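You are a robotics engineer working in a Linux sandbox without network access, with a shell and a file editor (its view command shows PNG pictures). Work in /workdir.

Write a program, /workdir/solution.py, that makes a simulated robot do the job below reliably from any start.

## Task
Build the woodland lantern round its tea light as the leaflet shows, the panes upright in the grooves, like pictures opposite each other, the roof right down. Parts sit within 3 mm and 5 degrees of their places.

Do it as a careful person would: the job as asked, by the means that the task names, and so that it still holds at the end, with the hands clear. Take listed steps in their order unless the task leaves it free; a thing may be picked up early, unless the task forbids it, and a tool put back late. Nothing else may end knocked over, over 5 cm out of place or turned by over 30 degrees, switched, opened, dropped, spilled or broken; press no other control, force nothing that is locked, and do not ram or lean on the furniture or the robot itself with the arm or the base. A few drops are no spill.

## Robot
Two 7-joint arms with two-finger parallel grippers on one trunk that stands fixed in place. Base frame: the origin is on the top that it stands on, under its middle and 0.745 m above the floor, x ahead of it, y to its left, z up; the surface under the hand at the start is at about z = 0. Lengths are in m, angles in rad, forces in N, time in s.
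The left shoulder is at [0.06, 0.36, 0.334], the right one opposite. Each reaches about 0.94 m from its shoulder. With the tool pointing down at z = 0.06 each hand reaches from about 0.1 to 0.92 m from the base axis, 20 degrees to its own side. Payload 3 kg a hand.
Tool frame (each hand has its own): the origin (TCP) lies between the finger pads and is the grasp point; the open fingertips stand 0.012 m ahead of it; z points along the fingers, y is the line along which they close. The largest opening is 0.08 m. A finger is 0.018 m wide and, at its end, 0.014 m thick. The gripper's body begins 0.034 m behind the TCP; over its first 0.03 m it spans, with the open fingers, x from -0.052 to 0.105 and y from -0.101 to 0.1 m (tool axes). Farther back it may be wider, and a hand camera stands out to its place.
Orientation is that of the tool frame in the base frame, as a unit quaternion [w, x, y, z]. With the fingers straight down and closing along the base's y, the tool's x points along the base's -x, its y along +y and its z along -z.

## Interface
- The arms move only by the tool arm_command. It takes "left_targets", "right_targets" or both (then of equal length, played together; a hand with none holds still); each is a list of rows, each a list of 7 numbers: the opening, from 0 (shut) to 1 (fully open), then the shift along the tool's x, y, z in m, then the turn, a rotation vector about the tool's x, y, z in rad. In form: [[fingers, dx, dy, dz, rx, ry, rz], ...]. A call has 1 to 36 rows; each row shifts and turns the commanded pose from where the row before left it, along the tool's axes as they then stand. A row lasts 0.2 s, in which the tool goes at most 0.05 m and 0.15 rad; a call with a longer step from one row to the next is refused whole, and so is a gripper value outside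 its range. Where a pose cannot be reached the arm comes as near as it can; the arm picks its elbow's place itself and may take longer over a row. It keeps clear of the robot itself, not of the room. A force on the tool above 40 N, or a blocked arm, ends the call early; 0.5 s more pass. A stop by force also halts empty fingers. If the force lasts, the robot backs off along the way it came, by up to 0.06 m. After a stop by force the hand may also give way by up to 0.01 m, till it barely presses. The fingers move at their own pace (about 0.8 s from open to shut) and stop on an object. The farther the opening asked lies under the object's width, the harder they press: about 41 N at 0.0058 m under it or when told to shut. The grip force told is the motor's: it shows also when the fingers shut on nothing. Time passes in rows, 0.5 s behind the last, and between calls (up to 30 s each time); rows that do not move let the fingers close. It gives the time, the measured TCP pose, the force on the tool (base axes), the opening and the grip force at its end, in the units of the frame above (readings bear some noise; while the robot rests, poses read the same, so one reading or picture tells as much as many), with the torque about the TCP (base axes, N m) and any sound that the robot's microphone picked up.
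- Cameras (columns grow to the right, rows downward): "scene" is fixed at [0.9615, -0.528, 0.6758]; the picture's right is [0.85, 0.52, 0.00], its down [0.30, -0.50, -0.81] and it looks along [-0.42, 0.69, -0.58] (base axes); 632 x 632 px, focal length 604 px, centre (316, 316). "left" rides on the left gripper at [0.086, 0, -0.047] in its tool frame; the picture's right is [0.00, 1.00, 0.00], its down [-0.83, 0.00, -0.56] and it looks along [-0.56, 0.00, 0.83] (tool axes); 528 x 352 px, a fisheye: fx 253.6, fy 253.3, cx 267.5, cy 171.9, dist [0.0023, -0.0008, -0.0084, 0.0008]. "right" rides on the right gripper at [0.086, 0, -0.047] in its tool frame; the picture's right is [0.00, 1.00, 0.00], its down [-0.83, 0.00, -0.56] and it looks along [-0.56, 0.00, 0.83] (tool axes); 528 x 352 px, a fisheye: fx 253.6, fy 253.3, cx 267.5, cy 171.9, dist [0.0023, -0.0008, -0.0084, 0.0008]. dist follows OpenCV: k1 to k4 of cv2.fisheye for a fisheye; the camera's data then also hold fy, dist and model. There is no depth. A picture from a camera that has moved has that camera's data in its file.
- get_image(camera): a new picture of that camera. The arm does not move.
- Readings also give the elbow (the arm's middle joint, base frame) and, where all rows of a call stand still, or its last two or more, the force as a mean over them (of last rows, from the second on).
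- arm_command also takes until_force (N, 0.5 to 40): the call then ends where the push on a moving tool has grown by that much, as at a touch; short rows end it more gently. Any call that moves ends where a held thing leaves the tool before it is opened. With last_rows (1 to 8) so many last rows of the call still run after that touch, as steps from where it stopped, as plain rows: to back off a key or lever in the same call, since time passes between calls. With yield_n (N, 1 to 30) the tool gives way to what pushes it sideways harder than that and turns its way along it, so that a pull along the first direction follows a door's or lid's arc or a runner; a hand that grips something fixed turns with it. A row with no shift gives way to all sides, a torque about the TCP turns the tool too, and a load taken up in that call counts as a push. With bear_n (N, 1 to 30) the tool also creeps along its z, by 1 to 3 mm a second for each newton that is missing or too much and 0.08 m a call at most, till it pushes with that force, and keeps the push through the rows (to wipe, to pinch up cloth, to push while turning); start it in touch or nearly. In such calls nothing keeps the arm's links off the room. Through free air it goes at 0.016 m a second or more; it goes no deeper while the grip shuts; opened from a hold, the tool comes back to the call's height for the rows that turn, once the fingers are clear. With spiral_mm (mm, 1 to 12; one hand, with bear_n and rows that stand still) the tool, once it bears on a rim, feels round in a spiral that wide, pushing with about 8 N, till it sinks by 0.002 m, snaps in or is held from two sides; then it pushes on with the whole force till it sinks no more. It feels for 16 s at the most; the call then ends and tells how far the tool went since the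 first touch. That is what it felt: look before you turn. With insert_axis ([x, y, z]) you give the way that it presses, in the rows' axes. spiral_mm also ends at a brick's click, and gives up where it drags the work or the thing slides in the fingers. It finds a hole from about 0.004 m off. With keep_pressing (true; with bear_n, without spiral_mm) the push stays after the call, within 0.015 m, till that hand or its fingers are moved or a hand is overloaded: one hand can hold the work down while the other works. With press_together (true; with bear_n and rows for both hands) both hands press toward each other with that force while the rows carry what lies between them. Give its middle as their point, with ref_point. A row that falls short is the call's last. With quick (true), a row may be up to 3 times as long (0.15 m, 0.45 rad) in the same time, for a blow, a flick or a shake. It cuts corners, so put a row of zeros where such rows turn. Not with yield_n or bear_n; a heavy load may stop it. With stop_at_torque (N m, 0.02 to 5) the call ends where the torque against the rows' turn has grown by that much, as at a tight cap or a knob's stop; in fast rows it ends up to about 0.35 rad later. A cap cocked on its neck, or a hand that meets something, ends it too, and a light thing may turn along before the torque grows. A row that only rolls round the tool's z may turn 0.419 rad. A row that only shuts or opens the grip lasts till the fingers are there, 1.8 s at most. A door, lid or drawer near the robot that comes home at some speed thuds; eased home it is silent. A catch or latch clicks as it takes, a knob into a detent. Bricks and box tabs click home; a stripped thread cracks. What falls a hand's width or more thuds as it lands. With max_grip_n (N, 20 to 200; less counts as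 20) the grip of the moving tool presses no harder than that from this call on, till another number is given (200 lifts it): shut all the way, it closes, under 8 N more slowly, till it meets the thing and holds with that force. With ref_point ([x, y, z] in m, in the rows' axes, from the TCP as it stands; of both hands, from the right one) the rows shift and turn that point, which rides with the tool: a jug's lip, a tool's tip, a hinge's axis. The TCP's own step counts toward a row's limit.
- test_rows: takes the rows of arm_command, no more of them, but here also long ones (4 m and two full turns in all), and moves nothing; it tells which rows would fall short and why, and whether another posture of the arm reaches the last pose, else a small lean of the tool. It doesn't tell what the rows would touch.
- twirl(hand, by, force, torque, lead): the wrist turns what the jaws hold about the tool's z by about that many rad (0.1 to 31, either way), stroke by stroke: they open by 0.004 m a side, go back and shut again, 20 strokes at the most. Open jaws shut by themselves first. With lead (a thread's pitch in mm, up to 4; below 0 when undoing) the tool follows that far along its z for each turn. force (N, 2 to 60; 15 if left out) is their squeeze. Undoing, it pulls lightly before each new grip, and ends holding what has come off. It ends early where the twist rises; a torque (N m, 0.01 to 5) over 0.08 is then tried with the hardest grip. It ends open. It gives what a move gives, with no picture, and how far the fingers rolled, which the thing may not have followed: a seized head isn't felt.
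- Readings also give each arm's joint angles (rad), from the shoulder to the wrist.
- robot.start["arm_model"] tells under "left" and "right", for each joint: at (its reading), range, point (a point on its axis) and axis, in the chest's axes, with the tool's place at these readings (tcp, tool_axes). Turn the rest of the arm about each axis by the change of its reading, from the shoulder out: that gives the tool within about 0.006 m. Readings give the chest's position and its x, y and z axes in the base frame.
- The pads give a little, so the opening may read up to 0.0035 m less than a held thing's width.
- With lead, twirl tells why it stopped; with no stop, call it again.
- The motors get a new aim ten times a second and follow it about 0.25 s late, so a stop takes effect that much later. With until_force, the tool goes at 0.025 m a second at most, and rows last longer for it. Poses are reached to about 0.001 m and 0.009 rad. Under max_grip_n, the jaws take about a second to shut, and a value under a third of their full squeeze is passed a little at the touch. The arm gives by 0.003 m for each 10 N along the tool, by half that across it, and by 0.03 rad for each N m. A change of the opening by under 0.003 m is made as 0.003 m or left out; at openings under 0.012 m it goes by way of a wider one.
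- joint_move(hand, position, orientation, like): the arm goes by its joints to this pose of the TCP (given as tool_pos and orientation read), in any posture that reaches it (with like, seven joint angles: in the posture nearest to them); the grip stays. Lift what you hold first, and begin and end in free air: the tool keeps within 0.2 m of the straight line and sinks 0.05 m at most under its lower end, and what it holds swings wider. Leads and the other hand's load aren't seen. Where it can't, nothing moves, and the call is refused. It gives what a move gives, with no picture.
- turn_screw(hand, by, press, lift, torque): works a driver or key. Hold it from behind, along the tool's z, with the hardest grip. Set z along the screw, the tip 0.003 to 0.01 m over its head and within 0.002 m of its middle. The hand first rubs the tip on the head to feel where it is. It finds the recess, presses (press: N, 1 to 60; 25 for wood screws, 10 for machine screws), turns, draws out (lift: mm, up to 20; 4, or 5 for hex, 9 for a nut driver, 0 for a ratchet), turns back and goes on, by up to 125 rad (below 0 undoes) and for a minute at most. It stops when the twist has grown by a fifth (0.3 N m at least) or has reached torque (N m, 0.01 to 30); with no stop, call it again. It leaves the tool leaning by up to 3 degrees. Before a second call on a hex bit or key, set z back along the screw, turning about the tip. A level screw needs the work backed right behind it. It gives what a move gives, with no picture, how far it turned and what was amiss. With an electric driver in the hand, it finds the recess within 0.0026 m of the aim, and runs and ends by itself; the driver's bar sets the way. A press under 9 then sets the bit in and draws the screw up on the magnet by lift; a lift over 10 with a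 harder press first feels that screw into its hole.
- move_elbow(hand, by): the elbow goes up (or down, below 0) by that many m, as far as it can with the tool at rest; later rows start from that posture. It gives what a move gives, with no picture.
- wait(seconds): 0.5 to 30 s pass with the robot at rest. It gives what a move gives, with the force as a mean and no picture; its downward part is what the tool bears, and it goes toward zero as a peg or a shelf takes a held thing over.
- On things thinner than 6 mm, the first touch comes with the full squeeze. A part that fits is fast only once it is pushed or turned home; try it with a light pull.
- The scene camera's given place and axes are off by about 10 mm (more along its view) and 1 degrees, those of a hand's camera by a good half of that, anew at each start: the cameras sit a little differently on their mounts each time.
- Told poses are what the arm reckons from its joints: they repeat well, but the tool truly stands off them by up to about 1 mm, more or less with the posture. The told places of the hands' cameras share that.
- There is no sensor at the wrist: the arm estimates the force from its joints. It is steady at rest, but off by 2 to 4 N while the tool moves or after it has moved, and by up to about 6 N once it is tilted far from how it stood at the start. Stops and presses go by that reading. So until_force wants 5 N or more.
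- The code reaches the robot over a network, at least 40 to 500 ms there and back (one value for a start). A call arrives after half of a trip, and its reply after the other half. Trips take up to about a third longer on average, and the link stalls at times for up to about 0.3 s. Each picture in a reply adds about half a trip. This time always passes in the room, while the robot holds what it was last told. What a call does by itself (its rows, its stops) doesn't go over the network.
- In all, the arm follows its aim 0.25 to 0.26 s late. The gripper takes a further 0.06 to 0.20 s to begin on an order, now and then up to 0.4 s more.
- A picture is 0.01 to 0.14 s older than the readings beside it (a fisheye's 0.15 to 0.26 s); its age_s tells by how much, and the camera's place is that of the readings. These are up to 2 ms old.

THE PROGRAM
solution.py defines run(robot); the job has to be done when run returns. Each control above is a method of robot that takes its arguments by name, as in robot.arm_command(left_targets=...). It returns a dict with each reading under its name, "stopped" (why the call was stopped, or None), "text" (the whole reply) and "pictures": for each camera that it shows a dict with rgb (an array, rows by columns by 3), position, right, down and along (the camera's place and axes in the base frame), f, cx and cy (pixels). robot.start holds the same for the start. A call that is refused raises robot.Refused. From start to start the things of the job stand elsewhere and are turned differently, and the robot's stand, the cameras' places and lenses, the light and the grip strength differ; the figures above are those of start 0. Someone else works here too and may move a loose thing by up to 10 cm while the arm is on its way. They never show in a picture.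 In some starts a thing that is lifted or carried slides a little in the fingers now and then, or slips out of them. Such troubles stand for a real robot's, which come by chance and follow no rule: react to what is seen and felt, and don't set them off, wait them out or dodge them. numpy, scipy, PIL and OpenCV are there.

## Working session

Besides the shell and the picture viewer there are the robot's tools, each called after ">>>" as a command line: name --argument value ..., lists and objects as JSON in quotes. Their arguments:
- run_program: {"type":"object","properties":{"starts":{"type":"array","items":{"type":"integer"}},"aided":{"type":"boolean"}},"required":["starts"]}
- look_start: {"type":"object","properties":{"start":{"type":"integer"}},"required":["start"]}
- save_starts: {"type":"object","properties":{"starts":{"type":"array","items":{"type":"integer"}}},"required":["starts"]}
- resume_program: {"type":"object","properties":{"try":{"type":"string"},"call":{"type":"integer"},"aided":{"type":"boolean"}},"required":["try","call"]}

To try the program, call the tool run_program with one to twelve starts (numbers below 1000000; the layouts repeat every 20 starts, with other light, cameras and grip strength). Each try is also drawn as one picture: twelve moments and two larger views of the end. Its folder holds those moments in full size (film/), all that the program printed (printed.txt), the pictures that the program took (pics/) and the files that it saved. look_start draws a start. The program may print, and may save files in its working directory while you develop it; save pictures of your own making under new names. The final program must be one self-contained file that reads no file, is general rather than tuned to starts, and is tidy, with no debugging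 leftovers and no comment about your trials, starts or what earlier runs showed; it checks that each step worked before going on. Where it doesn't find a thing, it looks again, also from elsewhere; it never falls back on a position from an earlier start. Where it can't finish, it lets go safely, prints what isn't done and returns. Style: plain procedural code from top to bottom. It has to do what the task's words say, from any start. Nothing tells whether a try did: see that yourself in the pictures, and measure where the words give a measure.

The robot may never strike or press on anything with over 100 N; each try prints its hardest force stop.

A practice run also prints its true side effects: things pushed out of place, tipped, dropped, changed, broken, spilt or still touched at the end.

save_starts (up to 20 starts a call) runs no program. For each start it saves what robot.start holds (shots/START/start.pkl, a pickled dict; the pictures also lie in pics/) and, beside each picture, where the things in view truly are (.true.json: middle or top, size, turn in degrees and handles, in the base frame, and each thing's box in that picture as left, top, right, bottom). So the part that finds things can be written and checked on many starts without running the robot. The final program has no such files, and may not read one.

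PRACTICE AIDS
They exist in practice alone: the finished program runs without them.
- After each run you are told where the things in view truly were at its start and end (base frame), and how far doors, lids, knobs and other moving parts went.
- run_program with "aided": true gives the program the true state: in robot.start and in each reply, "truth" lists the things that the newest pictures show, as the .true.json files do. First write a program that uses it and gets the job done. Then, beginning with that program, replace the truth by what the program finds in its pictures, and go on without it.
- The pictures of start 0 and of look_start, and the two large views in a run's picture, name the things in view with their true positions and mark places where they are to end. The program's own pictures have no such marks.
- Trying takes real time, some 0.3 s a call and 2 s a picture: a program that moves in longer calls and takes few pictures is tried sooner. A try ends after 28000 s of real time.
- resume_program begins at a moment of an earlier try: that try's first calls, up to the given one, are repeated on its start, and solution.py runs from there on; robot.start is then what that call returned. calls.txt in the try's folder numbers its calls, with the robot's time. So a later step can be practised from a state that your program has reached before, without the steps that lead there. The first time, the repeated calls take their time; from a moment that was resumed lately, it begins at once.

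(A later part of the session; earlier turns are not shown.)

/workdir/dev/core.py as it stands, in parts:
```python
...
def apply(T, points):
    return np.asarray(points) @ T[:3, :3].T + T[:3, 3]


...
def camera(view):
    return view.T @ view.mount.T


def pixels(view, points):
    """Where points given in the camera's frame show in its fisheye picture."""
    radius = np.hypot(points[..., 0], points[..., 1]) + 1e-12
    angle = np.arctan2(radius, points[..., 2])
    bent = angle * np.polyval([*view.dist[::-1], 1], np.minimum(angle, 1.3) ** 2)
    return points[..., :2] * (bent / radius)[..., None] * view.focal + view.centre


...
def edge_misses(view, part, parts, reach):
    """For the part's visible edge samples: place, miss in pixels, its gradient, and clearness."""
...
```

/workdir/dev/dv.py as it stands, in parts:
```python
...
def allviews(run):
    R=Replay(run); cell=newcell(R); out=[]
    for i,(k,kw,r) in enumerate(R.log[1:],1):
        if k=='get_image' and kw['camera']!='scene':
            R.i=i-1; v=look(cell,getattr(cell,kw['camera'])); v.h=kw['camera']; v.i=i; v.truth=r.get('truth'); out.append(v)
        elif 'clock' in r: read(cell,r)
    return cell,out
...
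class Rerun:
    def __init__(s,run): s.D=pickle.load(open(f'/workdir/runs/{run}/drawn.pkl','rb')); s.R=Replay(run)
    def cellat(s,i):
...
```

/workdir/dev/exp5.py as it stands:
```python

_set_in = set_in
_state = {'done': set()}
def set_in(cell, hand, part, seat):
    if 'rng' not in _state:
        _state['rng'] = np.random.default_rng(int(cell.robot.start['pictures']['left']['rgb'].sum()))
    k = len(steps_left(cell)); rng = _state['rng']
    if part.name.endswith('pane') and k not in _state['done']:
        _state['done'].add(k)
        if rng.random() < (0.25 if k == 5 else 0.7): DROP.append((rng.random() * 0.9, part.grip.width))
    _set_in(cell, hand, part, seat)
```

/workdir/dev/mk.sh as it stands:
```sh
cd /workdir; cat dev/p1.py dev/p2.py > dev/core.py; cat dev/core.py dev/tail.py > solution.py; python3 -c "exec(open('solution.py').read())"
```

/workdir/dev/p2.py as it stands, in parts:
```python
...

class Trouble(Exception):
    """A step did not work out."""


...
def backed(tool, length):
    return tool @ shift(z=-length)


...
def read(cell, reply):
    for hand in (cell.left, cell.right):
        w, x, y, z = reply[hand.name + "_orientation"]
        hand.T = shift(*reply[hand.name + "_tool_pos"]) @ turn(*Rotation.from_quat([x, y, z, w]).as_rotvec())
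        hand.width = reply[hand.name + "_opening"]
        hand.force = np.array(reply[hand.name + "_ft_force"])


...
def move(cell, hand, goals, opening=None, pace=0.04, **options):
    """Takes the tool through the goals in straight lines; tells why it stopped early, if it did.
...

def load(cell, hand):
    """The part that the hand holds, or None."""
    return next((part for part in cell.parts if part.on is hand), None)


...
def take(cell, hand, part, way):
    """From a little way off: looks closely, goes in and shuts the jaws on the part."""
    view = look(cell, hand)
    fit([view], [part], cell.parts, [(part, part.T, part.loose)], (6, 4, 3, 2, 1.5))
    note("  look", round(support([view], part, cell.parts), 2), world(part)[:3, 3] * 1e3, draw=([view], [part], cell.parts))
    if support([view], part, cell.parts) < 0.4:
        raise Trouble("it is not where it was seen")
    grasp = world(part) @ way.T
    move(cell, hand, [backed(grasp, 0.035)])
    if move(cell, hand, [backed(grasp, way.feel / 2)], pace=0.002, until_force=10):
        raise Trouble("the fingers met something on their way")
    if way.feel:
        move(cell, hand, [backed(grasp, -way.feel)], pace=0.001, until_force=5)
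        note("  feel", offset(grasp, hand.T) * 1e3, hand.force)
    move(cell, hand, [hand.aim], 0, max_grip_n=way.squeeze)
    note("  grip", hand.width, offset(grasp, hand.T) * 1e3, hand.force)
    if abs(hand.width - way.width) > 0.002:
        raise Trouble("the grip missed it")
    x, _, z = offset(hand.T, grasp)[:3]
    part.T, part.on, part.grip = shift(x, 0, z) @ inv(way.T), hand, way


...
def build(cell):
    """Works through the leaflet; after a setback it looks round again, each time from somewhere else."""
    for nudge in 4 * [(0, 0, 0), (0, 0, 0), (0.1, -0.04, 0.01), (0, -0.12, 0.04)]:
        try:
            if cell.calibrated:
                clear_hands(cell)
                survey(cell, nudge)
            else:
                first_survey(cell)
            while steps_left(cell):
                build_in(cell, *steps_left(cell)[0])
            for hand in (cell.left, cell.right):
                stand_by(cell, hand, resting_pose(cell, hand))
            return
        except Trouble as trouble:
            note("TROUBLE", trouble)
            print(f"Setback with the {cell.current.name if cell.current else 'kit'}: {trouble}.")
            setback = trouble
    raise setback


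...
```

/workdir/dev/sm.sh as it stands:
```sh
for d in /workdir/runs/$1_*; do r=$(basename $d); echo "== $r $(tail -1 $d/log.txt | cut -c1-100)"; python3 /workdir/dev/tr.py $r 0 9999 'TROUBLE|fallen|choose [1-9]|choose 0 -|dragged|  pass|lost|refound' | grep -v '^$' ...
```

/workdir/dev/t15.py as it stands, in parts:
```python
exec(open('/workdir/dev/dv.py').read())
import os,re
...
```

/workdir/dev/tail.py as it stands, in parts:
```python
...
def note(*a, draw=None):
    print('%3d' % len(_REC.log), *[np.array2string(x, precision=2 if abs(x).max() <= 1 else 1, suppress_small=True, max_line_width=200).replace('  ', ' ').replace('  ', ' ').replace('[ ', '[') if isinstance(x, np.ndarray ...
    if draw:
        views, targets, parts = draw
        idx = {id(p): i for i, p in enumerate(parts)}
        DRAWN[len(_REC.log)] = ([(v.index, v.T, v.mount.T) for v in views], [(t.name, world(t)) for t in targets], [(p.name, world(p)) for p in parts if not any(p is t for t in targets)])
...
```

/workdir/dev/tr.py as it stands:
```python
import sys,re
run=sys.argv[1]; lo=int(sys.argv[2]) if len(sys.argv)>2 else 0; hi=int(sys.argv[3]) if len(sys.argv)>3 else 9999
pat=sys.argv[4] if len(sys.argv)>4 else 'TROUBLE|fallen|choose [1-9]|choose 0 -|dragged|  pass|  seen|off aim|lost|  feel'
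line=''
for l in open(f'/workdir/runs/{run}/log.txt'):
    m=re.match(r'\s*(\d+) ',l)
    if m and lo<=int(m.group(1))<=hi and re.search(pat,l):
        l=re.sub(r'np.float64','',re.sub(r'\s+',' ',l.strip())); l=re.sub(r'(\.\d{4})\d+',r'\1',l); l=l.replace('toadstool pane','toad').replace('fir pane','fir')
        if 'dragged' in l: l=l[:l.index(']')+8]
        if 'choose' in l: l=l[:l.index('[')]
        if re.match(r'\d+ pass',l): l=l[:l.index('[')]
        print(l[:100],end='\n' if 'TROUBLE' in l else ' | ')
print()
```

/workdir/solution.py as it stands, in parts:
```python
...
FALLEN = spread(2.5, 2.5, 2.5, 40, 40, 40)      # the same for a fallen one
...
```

```bash
cd /workdir && python3 - <<'E'
p='dev/p2.py'; s=open(p).read()
def rep(a,b):
    global s
    assert s.count(a)==1,a
    s=s.replace(a,b)
rep('''def load(cell, hand):''','''def advance(cell, hand, length, stride, force):
    """Goes ahead along the tool till it meets something with that force, and tells whether it did.

    The arm's own stop can miss a touch, so the force is also read after each stride.
    """
    count, idle = int(np.ceil(length / stride)), hand.force
    for _ in range(count):
        if move(cell, hand, [backed(hand.aim, -length / count)], until_force=force):
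            return True
        push = (idle - hand.force) @ hand.T[:3, 2]
        if push > force:
            note("  pushed", push)
            move(cell, hand, [backed(hand.aim, GIVE * (push - 1))])
            return True
    return False


def load(cell, hand):''')
rep('''    if move(cell, hand, [backed(grasp, way.feel / 2)], pace=0.002, until_force=10):
        raise Trouble("the fingers met something on their way")
    if way.feel:
        move(cell, hand, [backed(grasp, -way.feel)], pace=0.001, until_force=5)
''','''    if advance(cell, hand, 0.035 - way.feel / 2, 0.004 if part.loose is FALLEN else 0.04, 10):
        raise Trouble("the fingers met something on their way")
    advance(cell, hand, 1.5 * way.feel, 0.0015, 5)
    if way.feel:
''')
rep('''class Trouble(Exception):''','''GIVE = 0.0003       # how far the arm gives along the tool for each newton


class Trouble(Exception):''')
rep("for nudge in 4 * [","for nudge in 5 * [")
open(p,'w').write(s)
E
sed -n 1,14p dev/p2.py; sh dev/mk.sh && cat dev/exp5.py >> solution.py
```

```text
# ---------------------------------------------------------------- hands

GIVE = 0.0003       # how far the arm gives along the tool for each newton


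class Trouble(Exception):
    """A step did not work out."""


def tool_pose(position, yaw=0.0, pitch=0.0):
    """Fingers down, the camera looking along yaw; a pitch below 0 raises its look."""
    return shift(*position) @ turn(z=yaw) @ turn(y=np.pi + pitch)
```

>>> run_program --starts '[140,143,144,146,147,150,157,158]' --aided true

```text
start 140: the program ran to its end; ended at 1553 s after 856 calls; force stops 0; side effects: none; picture: runs/041_start140/film.png
truly, at the start (base frame, m): electric tea light middle [0.667, 0.159, 0.028], turned 166.0 degrees; grooved post middle [0.41, 0.196, 0.059], turned 90.0 degrees; grooved post middle [0.41, 0.242, 0.059], turned 90.0 degrees; grooved post middle [0.41, 0.288, 0.059], turned 90.0 degrees; grooved post middle [0.41, 0.334, 0.059], turned 90.0 degrees; fir pane middle [0.415, -0.115, 0.05], turned 90.0 degrees; toadstool pane middle [0.415, -0.22, 0.05], turned 90.0 degrees; toadstool pane middle [0.51, -0.115, 0.05], turned 90.0 degrees; fir pane middle [0.51, -0.22, 0.05], turned 90.0 degrees; lantern roof middle [0.555, 0.374, 0.036], turned 161.0 degrees; lantern foot middle [0.49, 0.05, 0.019], turned 90.0 degrees; lantern kit board middle [0.525, 0.05, 0.012], turned 90.0 degrees; lantern leaflet middle [0.231, 0.014, 0.133], turned 87.0 degrees
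truly, at the end (base frame, m): electric tea light middle [0.49, 0.05, 0.041], turned 164.0 degrees; grooved post middle [0.45, 0.01, 0.065], turned -179.0 degrees; grooved post middle [0.449, 0.09, 0.065], turned -179.0 degrees; grooved post middle [0.53, 0.011, 0.065], turned -179.0 degrees; grooved post middle [0.529, 0.091, 0.065], turned 91.0 degrees; fir pane middle [0.45, 0.049, 0.07], turned -89.0 degrees; toadstool pane middle [0.415, -0.22, 0.05], turned 90.0 degrees; toadstool pane middle [0.51, -0.115, 0.05], turned 90.0 degrees; fir pane middle [0.523, -0.103, 0.05], turned 91.0 degrees; lantern roof middle [0.555, 0.374, 0.036], turned 161.0 degrees; lantern foot middle [0.49, 0.05, 0.019], turned 91.0 degrees; lantern leaflet middle [0.231, 0.014, 0.133], turned 87.0 degrees; lantern kit board middle [0.525, 0.05, 0.012], turned 90.0 degrees
852   rest left [-0.2 0.2 -0. 0. -3.6 0. ] [0.1 -0.2 -0. 2.4 0. 1.2 0. ] None
854   rest right [0.6 -0.3 -0.2 0.2 0.3 -2. ] [0.4 -0.2 -0.1 2.3 0.1 1.2 0.3] None
 calls 855 cpu 209

start 143: the program ran to its end; ended at 1155 s after 637 calls; force stops 0; side effects: none; picture: runs/041_start143/film.png
truly, at the start (base frame, m): electric tea light middle [0.578, 0.217, 0.028], turned 100.0 degrees; grooved post middle [0.36, 0.196, 0.059], turned 90.0 degrees; grooved post middle [0.36, 0.242, 0.059], turned 90.0 degrees; grooved post middle [0.36, 0.288, 0.059], turned 90.0 degrees; grooved post middle [0.36, 0.334, 0.059], turned 90.0 degrees; fir pane middle [0.365, -0.115, 0.05], turned 90.0 degrees; toadstool pane middle [0.365, -0.22, 0.05], turned 90.0 degrees; toadstool pane middle [0.46, -0.115, 0.05], turned 90.0 degrees; fir pane middle [0.46, -0.22, 0.05], turned 90.0 degrees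; lantern roof middle [0.45, 0.328, 0.036], turned -77.0 degrees; lantern foot middle [0.44, 0.05, 0.019], turned 90.0 degrees; lantern kit board middle [0.475, 0.05, 0.012], turned 90.0 degrees; lantern leaflet middle [0.189, -0.027, 0.133], turned 95.0 degrees
truly, at the end (base frame, m): grooved post middle [0.4, 0.012, 0.065], turned 180.0 degrees; grooved post middle [0.4, 0.092, 0.065], turned 180.0 degrees; grooved post middle [0.48, 0.012, 0.065], turned 180.0 degrees; grooved post middle [0.48, 0.092, 0.065], turned 90.0 degrees; toadstool pane middle [0.44, 0.012, 0.07], turned 0.0 degrees; fir pane middle [0.48, 0.051, 0.07], turned 90.0 degrees; lantern roof middle [0.44, 0.051, 0.135], turned 0.0 degrees; lantern foot middle [0.44, 0.052, 0.019], turned 90.0 degrees; lantern kit board middle [0.475, 0.05, 0.012], turned 90.0 degrees; lantern leaflet middle [0.189, -0.027, 0.133], turned 95.0 degrees
solution.py:899: RuntimeWarning: Mean of empty slice.
  note("  kept?", part.name, len(matched), round(matched.mean(), 2))
  ret = ret.dtype.type(ret / rcount)
634   gauge [1. 1. 0.8 0.49] seat [0.1 -0.1 -0.1 -1.3 3.1 -0.9]
The lantern is built.
 calls 636 cpu 204

start 144: the program ran to its end; ended at 1661 s after 797 calls; force stops 0; side effects: none; picture: runs/041_start144/film.png
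truly, at the start (base frame, m): electric tea light middle [0.665, 0.186, 0.028], turned -130.0 degrees; grooved post middle [0.41, 0.146, 0.059], turned 90.0 degrees; grooved post middle [0.41, 0.192, 0.059], turned 90.0 degrees; grooved post middle [0.41, 0.238, 0.059], turned 90.0 degrees; grooved post middle [0.41, 0.284, 0.059], turned 90.0 degrees; fir pane middle [0.415, -0.165, 0.05], turned 90.0 degrees; toadstool pane middle [0.415, -0.27, 0.05], turned 90.0 degrees; toadstool pane middle [0.51, -0.165, 0.05], turned 90.0 degrees; fir pane middle [0.51, -0.27, 0.05], turned 90.0 degrees; lantern roof middle [0.557, 0.344, 0.036], turned -151.0 degrees; lantern foot middle [0.49, 0.0, 0.019], turned 90.0 degrees; lantern kit board middle [0.525, 0.0, 0.012], turned 90.0 degrees; lantern leaflet middle [0.241, 0.041, 0.133], turned 89.0 degrees
truly, at the end (base frame, m): electric tea light middle [0.49, -0.001, 0.041], turned -128.0 degrees; grooved post middle [0.45, -0.041, 0.065], turned -180.0 degrees; grooved post middle [0.449, 0.039, 0.065], turned -180.0 degrees; grooved post middle [0.53, -0.04, 0.065], turned -179.0 degrees; grooved post middle [0.529, 0.04, 0.065], turned 90.0 degrees; fir pane middle [0.387, -0.03, 0.011], turned -1.0 degrees; toadstool pane middle [0.415, -0.27, 0.05], turned 90.0 degrees; toadstool pane middle [0.51, -0.165, 0.05], turned 90.0 degrees; fir pane middle [0.449, 0.0, 0.07], turned 91.0 degrees; lantern roof middle [0.557, 0.344, 0.036], turned -151.0 degrees; lantern leaflet middle [0.241, 0.041, 0.133], turned 89.0 degrees; lantern foot middle [0.49, -0.001, 0.019], turned 90.0 degrees; lantern kit board middle [0.525, 0.0, 0.012], turned 90.0 degrees
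794   rest left [0.4 0.1 0.2 -0.2 0.3 2. ] [0.3 -0.2 -0.1 2.3 0. 1.2 0.2] None
796   rest right [-0.1 0.1 -0.5 2.2 -1.7 -1.8] [0.1 -0.2 0.1 2.3 0.1 1.2 0.1] None
 calls 797 cpu 491

start 146: the program ran to its end; ended at 1708 s after 1040 calls; force stops 0; side effects: none; picture: runs/041_start146/film.png
truly, at the start (base frame, m): electric tea light middle [0.68, 0.186, 0.028], turned 48.0 degrees; grooved post middle [0.46, 0.246, 0.059], turned 90.0 degrees; grooved post middle [0.46, 0.292, 0.059], turned 90.0 degrees; grooved post middle [0.46, 0.338, 0.059], turned 90.0 degrees; grooved post middle [0.46, 0.384, 0.059], turned 90.0 degrees; fir pane middle [0.465, -0.065, 0.05], turned 90.0 degrees; toadstool pane middle [0.465, -0.17, 0.05], turned 90.0 degrees; toadstool pane middle [0.56, -0.065, 0.05], turned 90.0 degrees; fir pane middle [0.56, -0.17, 0.05], turned 90.0 degrees; lantern roof middle [0.573, 0.351, 0.036], turned -30.0 degrees; lantern foot middle [0.54, 0.1, 0.019], turned 90.0 degrees; lantern kit board middle [0.575, 0.1, 0.012], turned 90.0 degrees; lantern leaflet middle [0.279, 0.064, 0.133], turned 92.0 degrees
truly, at the end (base frame, m): grooved post middle [0.501, 0.06, 0.065], turned -179.0 degrees; grooved post middle [0.5, 0.14, 0.065], turned -180.0 degrees; grooved post middle [0.581, 0.061, 0.065], turned -180.0 degrees; grooved post middle [0.58, 0.141, 0.065], turned 90.0 degrees; fir pane middle [0.5, 0.1, 0.07], turned -90.0 degrees; toadstool pane middle [0.541, 0.14, 0.07], turned 0.0 degrees; toadstool pane middle [0.541, 0.061, 0.07], turned 0.0 degrees; fir pane middle [0.581, 0.101, 0.07], turned 90.0 degrees; lantern roof middle [0.54, 0.1, 0.135], turned 0.0 degrees; lantern leaflet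 middle [0.279, 0.064, 0.133], turned 92.0 degrees; lantern foot middle [0.541, 0.101, 0.019], turned 90.0 degrees; lantern kit board middle [0.575, 0.1, 0.012], turned 90.0 degrees
1036   gauge [1. 1. 0.69 0.56] seat [-0.2 0. -0.2 -3.5 0.9 -3.2]
The lantern is built.
 calls 1038 cpu 322

start 147: the program ran to its end; ended at 1000 s after 595 calls; force stops 0; side effects: none; picture: runs/041_start147/film.png
truly, at the start (base frame, m): electric tea light middle [0.651, 0.213, 0.028], turned -156.0 degrees; grooved post middle [0.41, 0.196, 0.059], turned 90.0 degrees; grooved post middle [0.41, 0.242, 0.059], turned 90.0 degrees; grooved post middle [0.41, 0.288, 0.059], turned 90.0 degrees; grooved post middle [0.41, 0.334, 0.059], turned 90.0 degrees; fir pane middle [0.415, -0.115, 0.05], turned 90.0 degrees; toadstool pane middle [0.415, -0.22, 0.05], turned 90.0 degrees; toadstool pane middle [0.51, -0.115, 0.05], turned 90.0 degrees; fir pane middle [0.51, -0.22, 0.05], turned 90.0 degrees; lantern roof middle [0.513, 0.277, 0.036], turned 16.0 degrees; lantern foot middle [0.49, 0.05, 0.019], turned 90.0 degrees; lantern kit board middle [0.525, 0.05, 0.012], turned 90.0 degrees; lantern leaflet middle [0.244, 0.038, 0.133], turned 93.0 degrees
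truly, at the end (base frame, m): grooved post middle [0.45, 0.011, 0.065], turned 180.0 degrees; grooved post middle [0.45, 0.091, 0.065], turned 180.0 degrees; grooved post middle [0.53, 0.01, 0.065], turned 179.0 degrees; grooved post middle [0.531, 0.09, 0.065], turned 91.0 degrees; toadstool pane middle [0.49, 0.011, 0.07], turned 0.0 degrees; fir pane middle [0.531, 0.051, 0.07], turned 90.0 degrees; lantern roof middle [0.49, 0.05, 0.135], turned 90.0 degrees; lantern foot middle [0.49, 0.05, 0.019], turned 90.0 degrees; lantern kit board middle [0.525, 0.05, 0.012], turned 90.0 degrees; lantern leaflet middle [0.244, 0.038, 0.133], turned 93.0 degrees
590   gauge [0.89 1. 0.76 0.49] seat [-0.3 -0. -0.2 -1.9 2.7 -4. ]
The lantern is built.
 calls 592 cpu 169

start 150: the program ran to its end; ended at 2785 s after 1233 calls; force stops 0; side effects: none; picture: runs/041_start150/film.png
truly, at the start (base frame, m): electric tea light middle [0.667, 0.011, 0.028], turned -173.0 degrees; grooved post middle [0.41, 0.046, 0.059], turned 90.0 degrees; grooved post middle [0.41, 0.092, 0.059], turned 90.0 degrees; grooved post middle [0.41, 0.138, 0.059], turned 90.0 degrees; grooved post middle [0.41, 0.184, 0.059], turned 90.0 degrees; fir pane middle [0.415, -0.265, 0.05], turned 90.0 degrees; toadstool pane middle [0.415, -0.37, 0.05], turned 90.0 degrees; toadstool pane middle [0.51, -0.265, 0.05], turned 90.0 degrees; fir pane middle [0.51, -0.37, 0.05], turned 90.0 degrees; lantern roof middle [0.572, 0.139, 0.036], turned 1.0 degrees; lantern foot middle [0.49, -0.1, 0.019], turned 90.0 degrees; lantern kit board middle [0.525, -0.1, 0.012], turned 90.0 degrees
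truly, at the end (base frame, m): grooved post middle [0.45, -0.14, 0.065], turned 179.0 degrees; grooved post middle [0.45, -0.06, 0.065], turned 180.0 degrees; grooved post middle [0.53, -0.141, 0.065], turned 180.0 degrees; grooved post middle [0.53, -0.06, 0.065], turned 90.0 degrees; toadstool pane middle [0.49, -0.14, 0.07], turned -1.0 degrees; fir pane middle [0.53, -0.101, 0.07], turned 90.0 degrees; lantern roof middle [0.49, -0.1, 0.135], turned 0.0 degrees; lantern leaflet middle [0.266, -0.124, 0.133], turned 88.0 degrees; lantern foot middle [0.49, -0.1, 0.019], turned 90.0 degrees; lantern kit board middle [0.525, -0.1, 0.012], turned 90.0 degrees
1229   gauge [0.78 1. 0.73 0.48] seat [-0.3 -0.1 -0.2 -4.7 3.3 -6.6]
The lantern is built.
 calls 1231 cpu 472

start 157: the program ran to its end; ended at 1032 s after 578 calls; force stops 0; side effects: none; picture: runs/041_start157/film.png
truly, at the start (base frame, m): electric tea light middle [0.611, 0.171, 0.028], turned -55.0 degrees; grooved post middle [0.36, 0.246, 0.059], turned 90.0 degrees; grooved post middle [0.36, 0.292, 0.059], turned 90.0 degrees; grooved post middle [0.36, 0.338, 0.059], turned 90.0 degrees; grooved post middle [0.36, 0.384, 0.059], turned 90.0 degrees; fir pane middle [0.365, -0.065, 0.05], turned 90.0 degrees; toadstool pane middle [0.365, -0.17, 0.05], turned 90.0 degrees; toadstool pane middle [0.46, -0.065, 0.05], turned 90.0 degrees; fir pane middle [0.46, -0.17, 0.05], turned 90.0 degrees; lantern roof middle [0.493, 0.3, 0.036], turned -81.0 degrees; lantern foot middle [0.44, 0.1, 0.019], turned 90.0 degrees; lantern kit board middle [0.475, 0.1, 0.012], turned 90.0 degrees; lantern leaflet middle [0.192, 0.033, 0.133], turned 89.0 degrees
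truly, at the end (base frame, m): grooved post middle [0.398, 0.06, 0.065], turned 180.0 degrees; grooved post middle [0.399, 0.14, 0.065], turned 180.0 degrees; grooved post middle [0.478, 0.059, 0.065], turned 180.0 degrees; grooved post middle [0.479, 0.14, 0.065], turned 89.0 degrees; toadstool pane middle [0.439, 0.14, 0.07], turned 0.0 degrees; toadstool pane middle [0.439, 0.059, 0.07], turned 180.0 degrees; fir pane middle [0.478, 0.099, 0.07], turned -90.0 degrees; lantern roof middle [0.438, 0.099, 0.135], turned -90.0 degrees; lantern foot middle [0.439, 0.1, 0.019], turned 90.0 degrees; lantern kit board middle [0.475, 0.1, 0.012], turned 90.0 degrees; lantern leaflet middle [0.192, 0.033, 0.133], turned 89.0 degrees
solution.py:899: RuntimeWarning: Mean of empty slice.
  note("  kept?", part.name, len(matched), round(matched.mean(), 2))
  ret = ret.dtype.type(ret / rcount)
575   gauge [0.97 1. 0.8 0.46] seat [-0.5 -0. -0.1 -3.7 5. -2.3]
The lantern is built.
 calls 577 cpu 167

start 158: the program ran to its end; ended at 1252 s after 733 calls; force stops 0; side effects: none; picture: runs/041_start158/film.png
truly, at the start (base frame, m): electric tea light middle [0.565, 0.091, 0.028], turned 168.0 degrees; grooved post middle [0.36, 0.146, 0.059], turned 90.0 degrees; grooved post middle [0.36, 0.192, 0.059], turned 90.0 degrees; grooved post middle [0.36, 0.238, 0.059], turned 90.0 degrees; grooved post middle [0.36, 0.284, 0.059], turned 90.0 degrees; fir pane middle [0.365, -0.165, 0.05], turned 90.0 degrees; toadstool pane middle [0.365, -0.27, 0.05], turned 90.0 degrees; toadstool pane middle [0.46, -0.165, 0.05], turned 90.0 degrees; fir pane middle [0.46, -0.27, 0.05], turned 90.0 degrees; lantern roof middle [0.544, 0.325, 0.036],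 turned 55.0 degrees; lantern kit board middle [0.475, 0.0, 0.012], turned 90.0 degrees; lantern foot middle [0.44, 0.0, 0.019], turned 90.0 degrees
truly, at the end (base frame, m): grooved post middle [0.4, -0.041, 0.065], turned -180.0 degrees; grooved post middle [0.4, 0.039, 0.065], turned -180.0 degrees; grooved post middle [0.48, -0.041, 0.065], turned -180.0 degrees; grooved post middle [0.48, 0.039, 0.065], turned 90.0 degrees; toadstool pane middle [0.44, 0.04, 0.07], turned 0.0 degrees; toadstool pane middle [0.441, -0.041, 0.07], turned -180.0 degrees; fir pane middle [0.48, -0.001, 0.07], turned 91.0 degrees; lantern roof middle [0.44, -0.001, 0.135], turned 90.0 degrees; lantern foot middle [0.44, -0.001, 0.019], turned 90.0 degrees; lantern kit board middle [0.475, 0.0, 0.012], turned 90.0 degrees; lantern leaflet middle [0.18, -0.063, 0.133], turned 88.0 degrees
solution.py:899: RuntimeWarning: Mean of empty slice.
  note("  kept?", part.name, len(matched), round(matched.mean(), 2))
  ret = ret.dtype.type(ret / rcount)
730   gauge [0.81 1. 0.79 0.43] seat [-0. -0.1 -0.1 0.2 3.3 -4.7]
The lantern is built.
 calls 732 cpu 265
```

```bash
cd /workdir && cp dev/final_v2.py solution.py; sh dev/sm.sh 041 1500
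```

```text
== 041_start140 854   rest right [0.6 -0.3 -0.2 0.2 0.3 -2. ] [0.4 -0.2 -0.1 2.3 0.1 1.2 0.3] None
180 !inj 210 fir 0.89 [367 -89 11] tilt 105|210 choose 66 4 |229 !it slipped from the fingers 259 fir 0.81 [372 -90 13] tilt 105|259 choose 66 4 |278 pass 0.0147 |331 !inj 365 !noroom 395 toad 0.68 [509 -113 49] tilt 0|395 !noroom 425 !noroom 455 !noroom 485 fir 0.56 [449 48 71] tilt 2|485 !noroom 515 !noroom 545 !noroom 575 !noroom 605 !noroom 635 !noroom 665 !noroom 695 !noroom 725 !noroom 755 fir 0.79 [523 -104 50] tilt 1|755 !noroom 785 !noroom 815 !noroom 845 !noroom 

== 041_start143 The lantern is built.
233 !inj 263 toad 0.94 [414 -115 20] tilt 90|263 choose 50 10 |282 pass 0.0033 |338 !inj 368 toad 0.99 [416 -131 16] tilt 89|368 choose 30 -1 |379 !the fingers met something on their way 409 toad 0.99 [416. -131 15] tilt 89|418 dragged [184 -76 -5] 0 8 No|419 dragged [184 -76 -5] 1 8 No|420 dragged [184 -76 -5] 2 8 No|421 dragged [184 -76 -5] 3 8 No|422 dragged [184 -76 -5] 4 8 No|423 dragged [184 -76 -5] 5 8 No|424 dragged [184 -76 -5] 6 8 No|425 dragged [184 -76 -5] 7 8 No|425 !noroom 455 toad 0.83 [587 -193. 10] tilt 90|455 choose 30 5 |472 pass 0.0097 |524 !SLIP 554 roof 0.84 [448 260 43] tilt 6|570 !SLIP 600 roof 0.88 [447 232 43] tilt 5| 

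== 041_start144 796   rest right [-0.1 0.1 -0.5 2.2 -1.7 -1.8] [0.1 -0.2 0.1 2.3 0.1 1.2 0.1] None
185 !inj 215 fir 0.88 [386 -29 11. ] tilt 90|247 !noroom 277 fir 0 [386 -29 10] tilt 91|277 !noroom 307 fir 0 [386 -29 10] tilt 90|307 !noroom 337 fir 0.89 [386 -30 11] tilt 89|337 !noroom 367 fir 0.87 [386 -29 11] tilt 90|367 !noroom 397 fir 0.89 [386 -29 10] tilt 90|397 !noroom 427 fir 0.91 [386 -29 10] tilt 90|427 !noroom 457 fir 0.87 [386 -29 11] tilt 90|457 !noroom 487 fir 0.87 [386 -29 11] tilt 90|487 !noroom 517 fir 0.86 [386 -29 10] tilt 90|517 !noroom 547 fir 0 [386 -29 11. ] tilt 91|547 !noroom 577 fir 0.88 [386 -29 11] tilt 90|577 !noroom 607 fir 0.89 [386 -29 10] tilt 90|607 !noroom 637 fir 0.87 [386 -29 10] tilt 90|637 !noroom 667 fir 0.92 [386 -29 10] tilt 90|667 !noroom 697 fir 0.87 [386 -29 11] tilt 90|697 !noroom 727 fir 0.89 [386 -29 10] tilt 90|727 !noroom 757 fir 0.87 [386 -29 11] tilt 90|757 !noroom 787 fir 0 [386 -29 10] tilt 90|787 !noroom 

== 041_start146 The lantern is built.
174 !inj 204 fir 0.92 [490 -42 44] tilt 91|204 choose 11 8 |218 pass 0.0039 |296 !inj 326 toad 0.95 [503 -54 16] tilt 83|326 choose 30 6 |345 pass 0.0097 |398 !inj 428 toad 0.92 [522 -0 21. ] tilt 85|437 dragged [-0. -60. -5] 0 2 No|438 dragged [-0. -60. -5] 1 2 No|438 !noroom 468 toad 0.97 [511 -18 10] tilt 90|468 choose 30 5 |486 pass 0.0099 |495 !it is not where it was seen 527 toad 0.86 [677 -212 9] tilt 89|527 choose 60 6 |546 pass 0.0055 |555 !it is not where it was seen 587 toad 0.93 [676 -212 10] tilt 90|587 choose 30 5 |605 pass 0.0102 |614 !it is not where it was seen 646 toad 0.95 [676 -213 11] tilt 90|646 choose 60 6 |666 pass 0.0056 |675 !it is not where it was seen 707 toad 0.81 [676 -213. 10] tilt 90|707 choose 60 5 |726 pass 0.0057 |735 !it is not where it was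 seen 767 toad 0.85 [678 -213 8] tilt 89|767 choose 60 6 |786 pass 0.0063 |795 !it is not where it was seen 827 toad 0.96 [676 -211 11. ] tilt 90|827 choose 60 5 |846 pass 0.0053 |855 !it is not where it was seen 887 toad 0.97 [677 -212 10] tilt 90|887 choose 60 5 |906 pass 0.0060 |915 !it is not where it was seen 947 toad 0.82 [676 -212 11] tilt 90|947 choose 30 6 |966 pass 0.0098 | 

== 041_start147 The lantern is built.
186 !inj 216 fir 0.84 [437 -93 45] tilt 90|216 choose 19 15 |230 pass 0.0231 |283 !inj 313 fir 0.89 [566 -144 10] tilt 91|313 choose 71 5 |331 !SETDOWN 363 fir 0.92 [616 -251 10] tilt 90|363 choose 30 5 |381 pass 0.0100 |434 !inj 464 toad 0.76 [513 -119 51] tilt 6|505 !inj 

== 041_start150 The lantern is built.
98 !SLIP 128 post 0.67 [411 92 59] tilt 2|260 !inj 290 fir 0.91 [599 -196 10] tilt 90|290 choose 61 5 |308 !SETDOWN 340 fir 0.93 [619 -401 10] tilt 90|340 choose 30 5 |360 pass 0.0102 |413 !inj 443 toad 0.92 [498 -157 49] tilt 14|451 !SLIP 481 toad 0.97 [392. -302 19] tilt 93|481 choose 55 3 |500 !SETDOWN 532 toad 0.98 [590 -325 10] tilt 91|532 choose 27 -1 |551 pass 0.0089 |596 choose 30 5 |615 pass 0.0093 |619 !SLIP 649 toad 0.98 [601 -77 10] tilt 90|658 dragged [60. 0. 0] 0 2 No|659 dragged [60. 0. 0] 1 2 No|659 !noroom 689 toad 0 [615 -75 10] tilt 90|698 dragged [42 42 -0. ] 0 2 No|699 dragged [42 42 -0. ] 1 2 No|699 !noroom 729 toad 0.94 [630 -62 11. ] tilt 90|729 choose 27 3 |730 !the arm fell short 760 toad 0.93 [630 -63. 10] tilt 91|760 choose 48 -1 |761 !stopped in row 19 (left hand): the arm was blocked (upper arm on something outside); the 791 toad 0.93 [630 -62 10] tilt 90|791 choose 57 -1 |792 !the arm fell short 822 toad 0.92 [630 -62 11] tilt 90|831 dragged [30. 0. -0] 0 1 No|831 !noroom 861 toad 0.89 [642. -63 10] tilt 90|861 choose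 30 5 |880 pass 0.0100 |883 !SLIP 913 toad 0 [644 -77 10] tilt 90|913 choose 30 5 |914 !stopped in row 20 (left hand): the arm was blocked (upper arm on something outside); the 944 toad 0.91 [644 -77 10] tilt 90|944 choose 40 5 |945 !stopped in row 20 (left hand): the arm was blocked (upper arm on something outside); the 975 toad 0.87 [645 -77 10] tilt 90|975 choose 60 5 |985 !the fingers met something on their way 1015 toad 0 [645 

== 041_start157 The lantern is built.
211 !inj 241 fir 0.75 [452 -2. 53] tilt 105|241 toad 0.73 [456 -65 50] tilt 7|241 choose 18 18 |255 pass 0.0329 |317 !SLIP 347 toad 0.99 [528 -11. 9] tilt 90|347 choose 27 1 |364 pass 0.0093 |418 !inj 448 toad 0.93 [327 -161. 14] tilt 104|448 choose 46 8 |467 pass 0.0204 |519 !SLIP 

== 041_start158 The lantern is built.
210 !inj 240 fir 0.68 [463. -238 51] tilt 6|281 !inj 311 toad 0.95 [484 -137. 17] tilt 90|311 choose 50 1 |326 !the grip missed it 356 toad 0.88 [484 -137 18] tilt 90|356 choose 60 1 |370 !the grip missed it 400 toad 0.88 [484 -137 18] tilt 90|400 choose 90 1 |414 !the grip missed it 444 toad 0.86 [484 -137 18] tilt 90|444 choose 70 1 |458 !the grip missed it 488 toad 0.97 [484 -136 17] tilt 90|488 choose 41 1 |504 !the grip missed it 534 toad 0.94 [484 -137 18] tilt 91|543 dragged [106 -106 -7] 0 6 No|544 dragged [106 -106 -7] 1 6 No|545 dragged [106 -106 -7] 2 6 No|546 dragged [106 -106 -7] 3 6 No|547 dragged [106 -106 -7] 4 6 No|548 dragged [106 -106 -7] 5 6 No|548 !noroom 578 toad 0.84 [584 -233 11. ] tilt 90|578 choose 60 6 |596 pass 0.0060 |674 !it slipped from the fingers 
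```

```bash
cd /workdir && python3 dev/tr.py 041_start146 480 560 'seen|look|TROUBLE|  pass|slide' ; python3 dev/tr.py 041_start146 960 985 'seen|look|TROUBLE|  pass|slide'; python3 dev/tr.py 041_start146 345 360 'seen|look|TROUBLE|  pass|slide'; cat > dev/dr.py <<'E'
"""dr.py run call... : the drawn fits at these calls"""
exec(open('/workdir/dev/dv.py').read())
ims=[]
for arg in sys.argv[1:]:
    if '_' in arg:
        run=arg; D=pickle.load(open(f'/workdir/runs/{run}/drawn.pkl','rb')); cell,V=allviews(run); V={v.i:v for v in V}; continue
    a=min(D,key=lambda k:abs(k-int(arg))); views,targets,others=D[a]
    mk=lambda n,T:Record(name=n,T=T,on=None)
    for k,T,m in views[:2]:
        v=V[k]; v.T=T; v.mount=Record(T=m,on=None); Z=1.5
        im=cv2.resize(np.clip(v.image,0,255).astype(np.uint8),None,fx=Z,fy=Z,interpolation=cv2.INTER_CUBIC)
        for t in targets[:1]:
            P,ms,g,c=edge_misses(v,mk(*t),[mk(*o) for o in others],2)
            if len(P):
                for p,mm,cc in zip(pixels(v,apply(inv(camera(v)),P)),ms,c): cv2.circle(im,tuple(np.int32((p+.5)*Z)),1,(0,0,255) if cc<.1 else (0,255,0) if abs(mm)<1.2 else (255,0,255),-1)
        cv2.putText(im,f'{run[-3:]} {a} pic {k}',(4,16),0,.55,(255,255,0),2); ims.append(im[...,::-1])
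while len(ims)%2: ims.append(ims[0]*0)
cv2.imwrite('/workdir/pics/b.png',np.vstack([np.hstack(ims[k:k+2]) for k in range(0,len(ims),2)]))
E
python3 dev/dr.py 041_start146 553 555 975
```

```text
486 pass 0.0099  | 493 seen [(0.72), (0.46)] 0.0119 | 495 look 0.34 [660.5 73.5 172.8] | 495 TROUBLE it is not where it was seen
529 look 0.89 [643.6 -235.7 12.4] | 546 pass 0.0055  | 553 seen [(0.69), (0.63)] 0.0051 | 555 look 0.32 [659.7 68.4 173.6] | 555 TROUBLE it is not where it was seen

966 pass 0.0098  | 973 slide? -23 147/212 135/211 [0. 0.8 1.7 -4.5 1.8 -23.7] | 973 seen [(0.98), (0.19)] 0.0092 | 975 look 0.41 [661.3 72.4 171.9] | 
345 pass 0.0097  | 352 slide? -9 142/212 139/215 [-0.2 1.3 2.2 0.5 7.7 -26.3] | 352 seen [(0.96), (0.16)] 0.0094 | 354 look 0.44 [660.9 73.6 170.8] | 
```

View /workdir/pics/b.png

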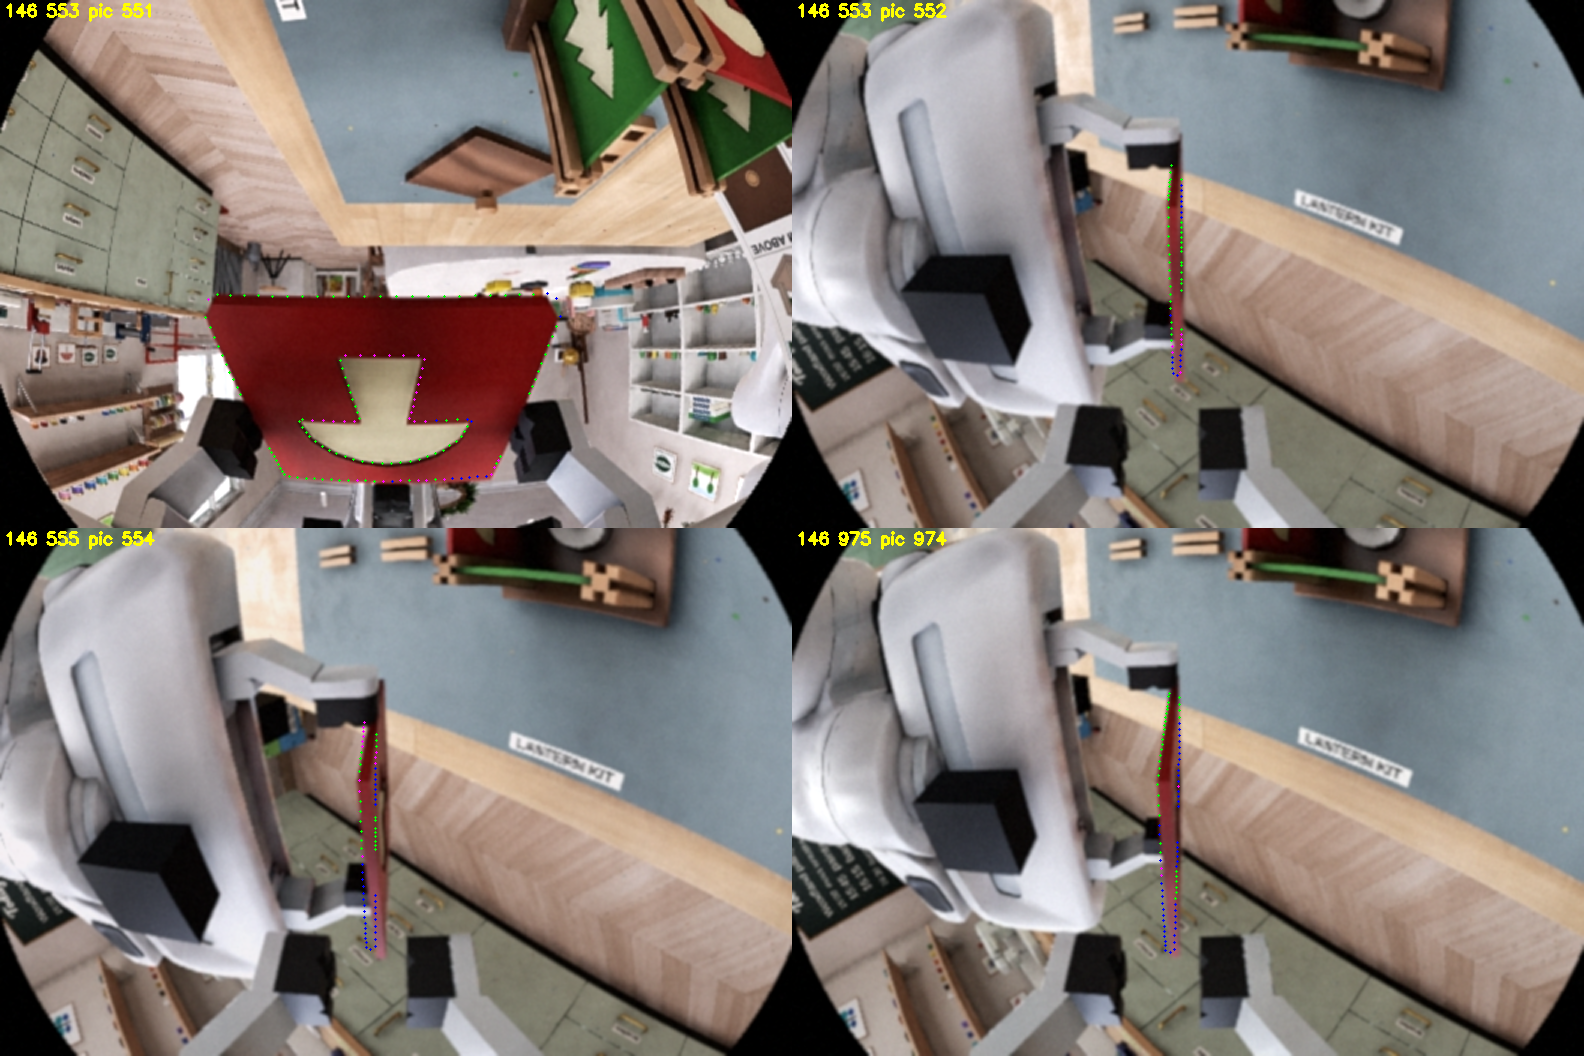

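```bash
cd /workdir && python3 - <<'E'
exec(open('/workdir/dev/dv.py').read())
ims=[]
for run,ks in (('041_start140',(355,357,359)),('041_start144',(203,207,209)),('041_start158',(305,312,401))):
    cell,V=allviews(run)
    for k in ks:
        v=min(V,key=lambda v:abs(v.i-k)); im=np.clip(v.image,0,255).astype(np.uint8).copy(); cv2.putText(im,f'{run[-3:]} {v.i} {v.h}',(4,16),0,.55,(255,255,0),2); ims.append(im[...,::-1])
cv2.imwrite('/workdir/pics/b.png',np.vstack([np.hstack(ims[k:k+3]) for k in range(0,len(ims),3)]))
E
python3 dev/tr.py 041_start158 310 510 'choose|feel|grip|pushed|TROUBLE'; python3 dev/tr.py 041_start140 360 400 'stock|pane|TROUBLE'; python3 - <<'E'
import pickle,numpy as np
L=pickle.load(open('/workdir/runs/041_start150/log.pkl','rb'))
for i in (729,760,791,913,944):
    k,kw,r=L[i]; print(i,r['stopped'],r['left_tool_pos'],r['left_elbow'],r['left_joint angles'],r['left_ft_force'],r['right_tool_pos'],r['right_elbow'])
print(L[729][2]['text'][-500:])
E
grep -n "choose" runs/041_start150/log.txt | tail -14 | cut -c1-80
```

```text
311 choose 50 1.3  | 325 feel [0.3 0.2 -2.4 -2.7 5.1 -0.2] [0.7 0. 0. ] | 326 grip 0.0 [0.3 -0.1 -1.7 4.1 0.5 0.3] [-0.3 0.3 -1.9] | 326 TROUBLE the grip missed it
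356 choose 60 1.7  | 369 feel [-0.3 0.3 -2.7 -1.3 -0.2 -0.5] [-1. -0.8 1.3] | 370 grip 0.0 [-0.3 0.4 -2.4 -2. -1.9 1.5] [-1.3 -0.5 0.4] | 370 TROUBLE the grip missed it
400 choose 90 1.7  | 413 feel [-0.3 -0. -2.6 -2.5 -3.6 0.8] [-0.4 -0.3 0.2] | 414 grip 0.0 [-0.4 -0. -2.2 -2.6 -3.4 2.7] [-0.8 -0.7 -0.8] | 414 TROUBLE the grip missed it
444 choose 70 1.9  | 457 feel [0. 0.3 -3.6 -4.7 -4.7 4.3] [-0.1 -0.5 0.2] | 458 grip 0.0 [0. 0.2 -3.3 -4.7 -4.7 4.3] [-0.6 -0.4 -0.6] | 458 TROUBLE the grip missed it
488 choose 41 1.5  | 503 feel [-0.3 -0.5 -2.4 8.3 0.7 -1. ] [0. 0.2 1. ] | 504 grip 0.0 [-0.7 0.4 -1.6 -1.3 -2.2 -1.3] [0.2 0.7 -1.1] | 504 TROUBLE the grip missed it

361 kept? toad 366 0.54 | 361 kept? toad 248 0.86 | 361 kept? fir 91 0.53 | 361 stock foot 0.98 [489. 50.] roof 0.86 [555. 376.] toad 0.80 [ 510. -116.] toad 0.78 [ 414. -221.] | 361 fir right | 365 aside toad [609.8 50.9 75. ] | 365 TROUBLE there is no room to grip it
395 kept? toad 291 0.7 | 395 kept? fir 135 0.75 | 395 kept? fir 413 0.51 | 395 fallen toad 0.68 [509.9 -113.9 49.5] tilt 0 | 395 stock foot 0.98 [490. 52.] roof 0.86 [556. 375.] toad 0.78 [ 414. -222.] fir 0.81 [ 521. -103.]  | 395 fir right | 395 TROUBLE there is no room to grip it

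729 None [0.6287, -0.0868, 0.149] [0.3041, 0.1441, 0.357] [0.679, 1.248, 0.183, 0.51, -0.387, 1.791, -0.421] [-0.6, 2.0, -1.2] [0.4796, -0.3814, 0.3095] [0.0641, -0.361, 0.6611]
760 stopped in row 19 (left hand): the arm was blocked (upper arm on something outside); the commanded pose is now the measured one [0.6332, -0.0792, 0.1434] [0.2119, 0.074, 0.3772] [1.333, 1.374, -1.339, 1.108, 1.089, 1.576, 2.084] [-1.0, -0.3, -0.3] [0.4795, -0.3813, 0.3101] [0.0651, -0.3591, 0.6609]
791 None [0.6317, -0.0778, 0.1447] [0.3031, 0.142, 0.3478] [0.689, 1.276, 0.162, 0.473, -0.41, 1.819, -0.522] [0.4, 0.2, 0.9] [0.4798, -0.3815, 0.3101] [0.0649, -0.361, 0.661]
913 stopped in row 20 (left hand): the arm was blocked (upper arm on something outside); the commanded pose is now the measured one [0.6505, -0.0969, 0.1137] [0.205, 0.0701, 0.374] [1.353, 1.368, -1.274, 1.223, 1.279, 1.368, 2.077] [-1.1, 0.4, 0.3] [0.4798, -0.3816, 0.3099] [0.065, -0.36, 0.661]
944 stopped in row 20 (left hand): the arm was blocked (upper arm on something outside); the commanded pose is now the measured one [0.6488, -0.0928, 0.1197] [0.198, 0.0661, 0.3681] [1.382, 1.407, -1.349, 1.251, 1.349, 1.414, 2.075] [-0.8, 1.3, 0.2] [0.4797, -0.3815, 0.3096] [0.065, -0.3629, 0.6611]
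 0.008 m and 0.035 rad)
right_tool_pos: [0.4796, -0.3814, 0.3095]
right_orientation: [-0.099, 0.001, 0.995, 0.0]
right_ft_force: [0.0, 0.5, 0.1]
right_ft_torque: [-0.09, 0.16, 0.1]
right_opening: 0.0799
right_grasp_force: 0.1
right_joint angles: [-0.038, -0.243, -0.007, 2.365, -0.01, 1.216, -0.04]
right_elbow: [0.0641, -0.361, 0.6611]
left joints allow a turn about the tool's z of: [3.142, -2.443]
chest position: [-0.0, -0.0, 0.334]
chest axes: [[1.0, 0.0, 0.0], [0.0, 1.0, 0.0], [0.0, 0.0, 1.0]]
251:481   choose 55 3.2 [0.8 -0.1 -1.6]
275:532   choose 27 -1.2 [0.21 0.41 -0.43]
296:596   choose 30 5.9 [0. -0. 3.9]
370:729   choose 27 3.3 [0.5 0.1 -1.3]
392:760   choose 48 -1.5 [0.2 0.1 1.8]
414:791   choose 57 -1.0 [0.5 0.1 -1.3]
459:861   choose 30 5.7 [-0. 0. 1.8]
486:913   choose 30 5.8 [-0. -0. 1.9]
507:944   choose 40 5.6 [-0. -0. 1.9]
529:975   choose 60 5.5 [-0. 0. 1.9]
552:1015   choose 79 2.6 [0.2 0.1 -1.2]
577:1066   choose 30 6.2 [-0. -0. -3.6]
609:1140   choose 30 19.8 [-0. 0. -1.5]
630:1204   choose 0 40.1 [-0. 0. 0.02]
```

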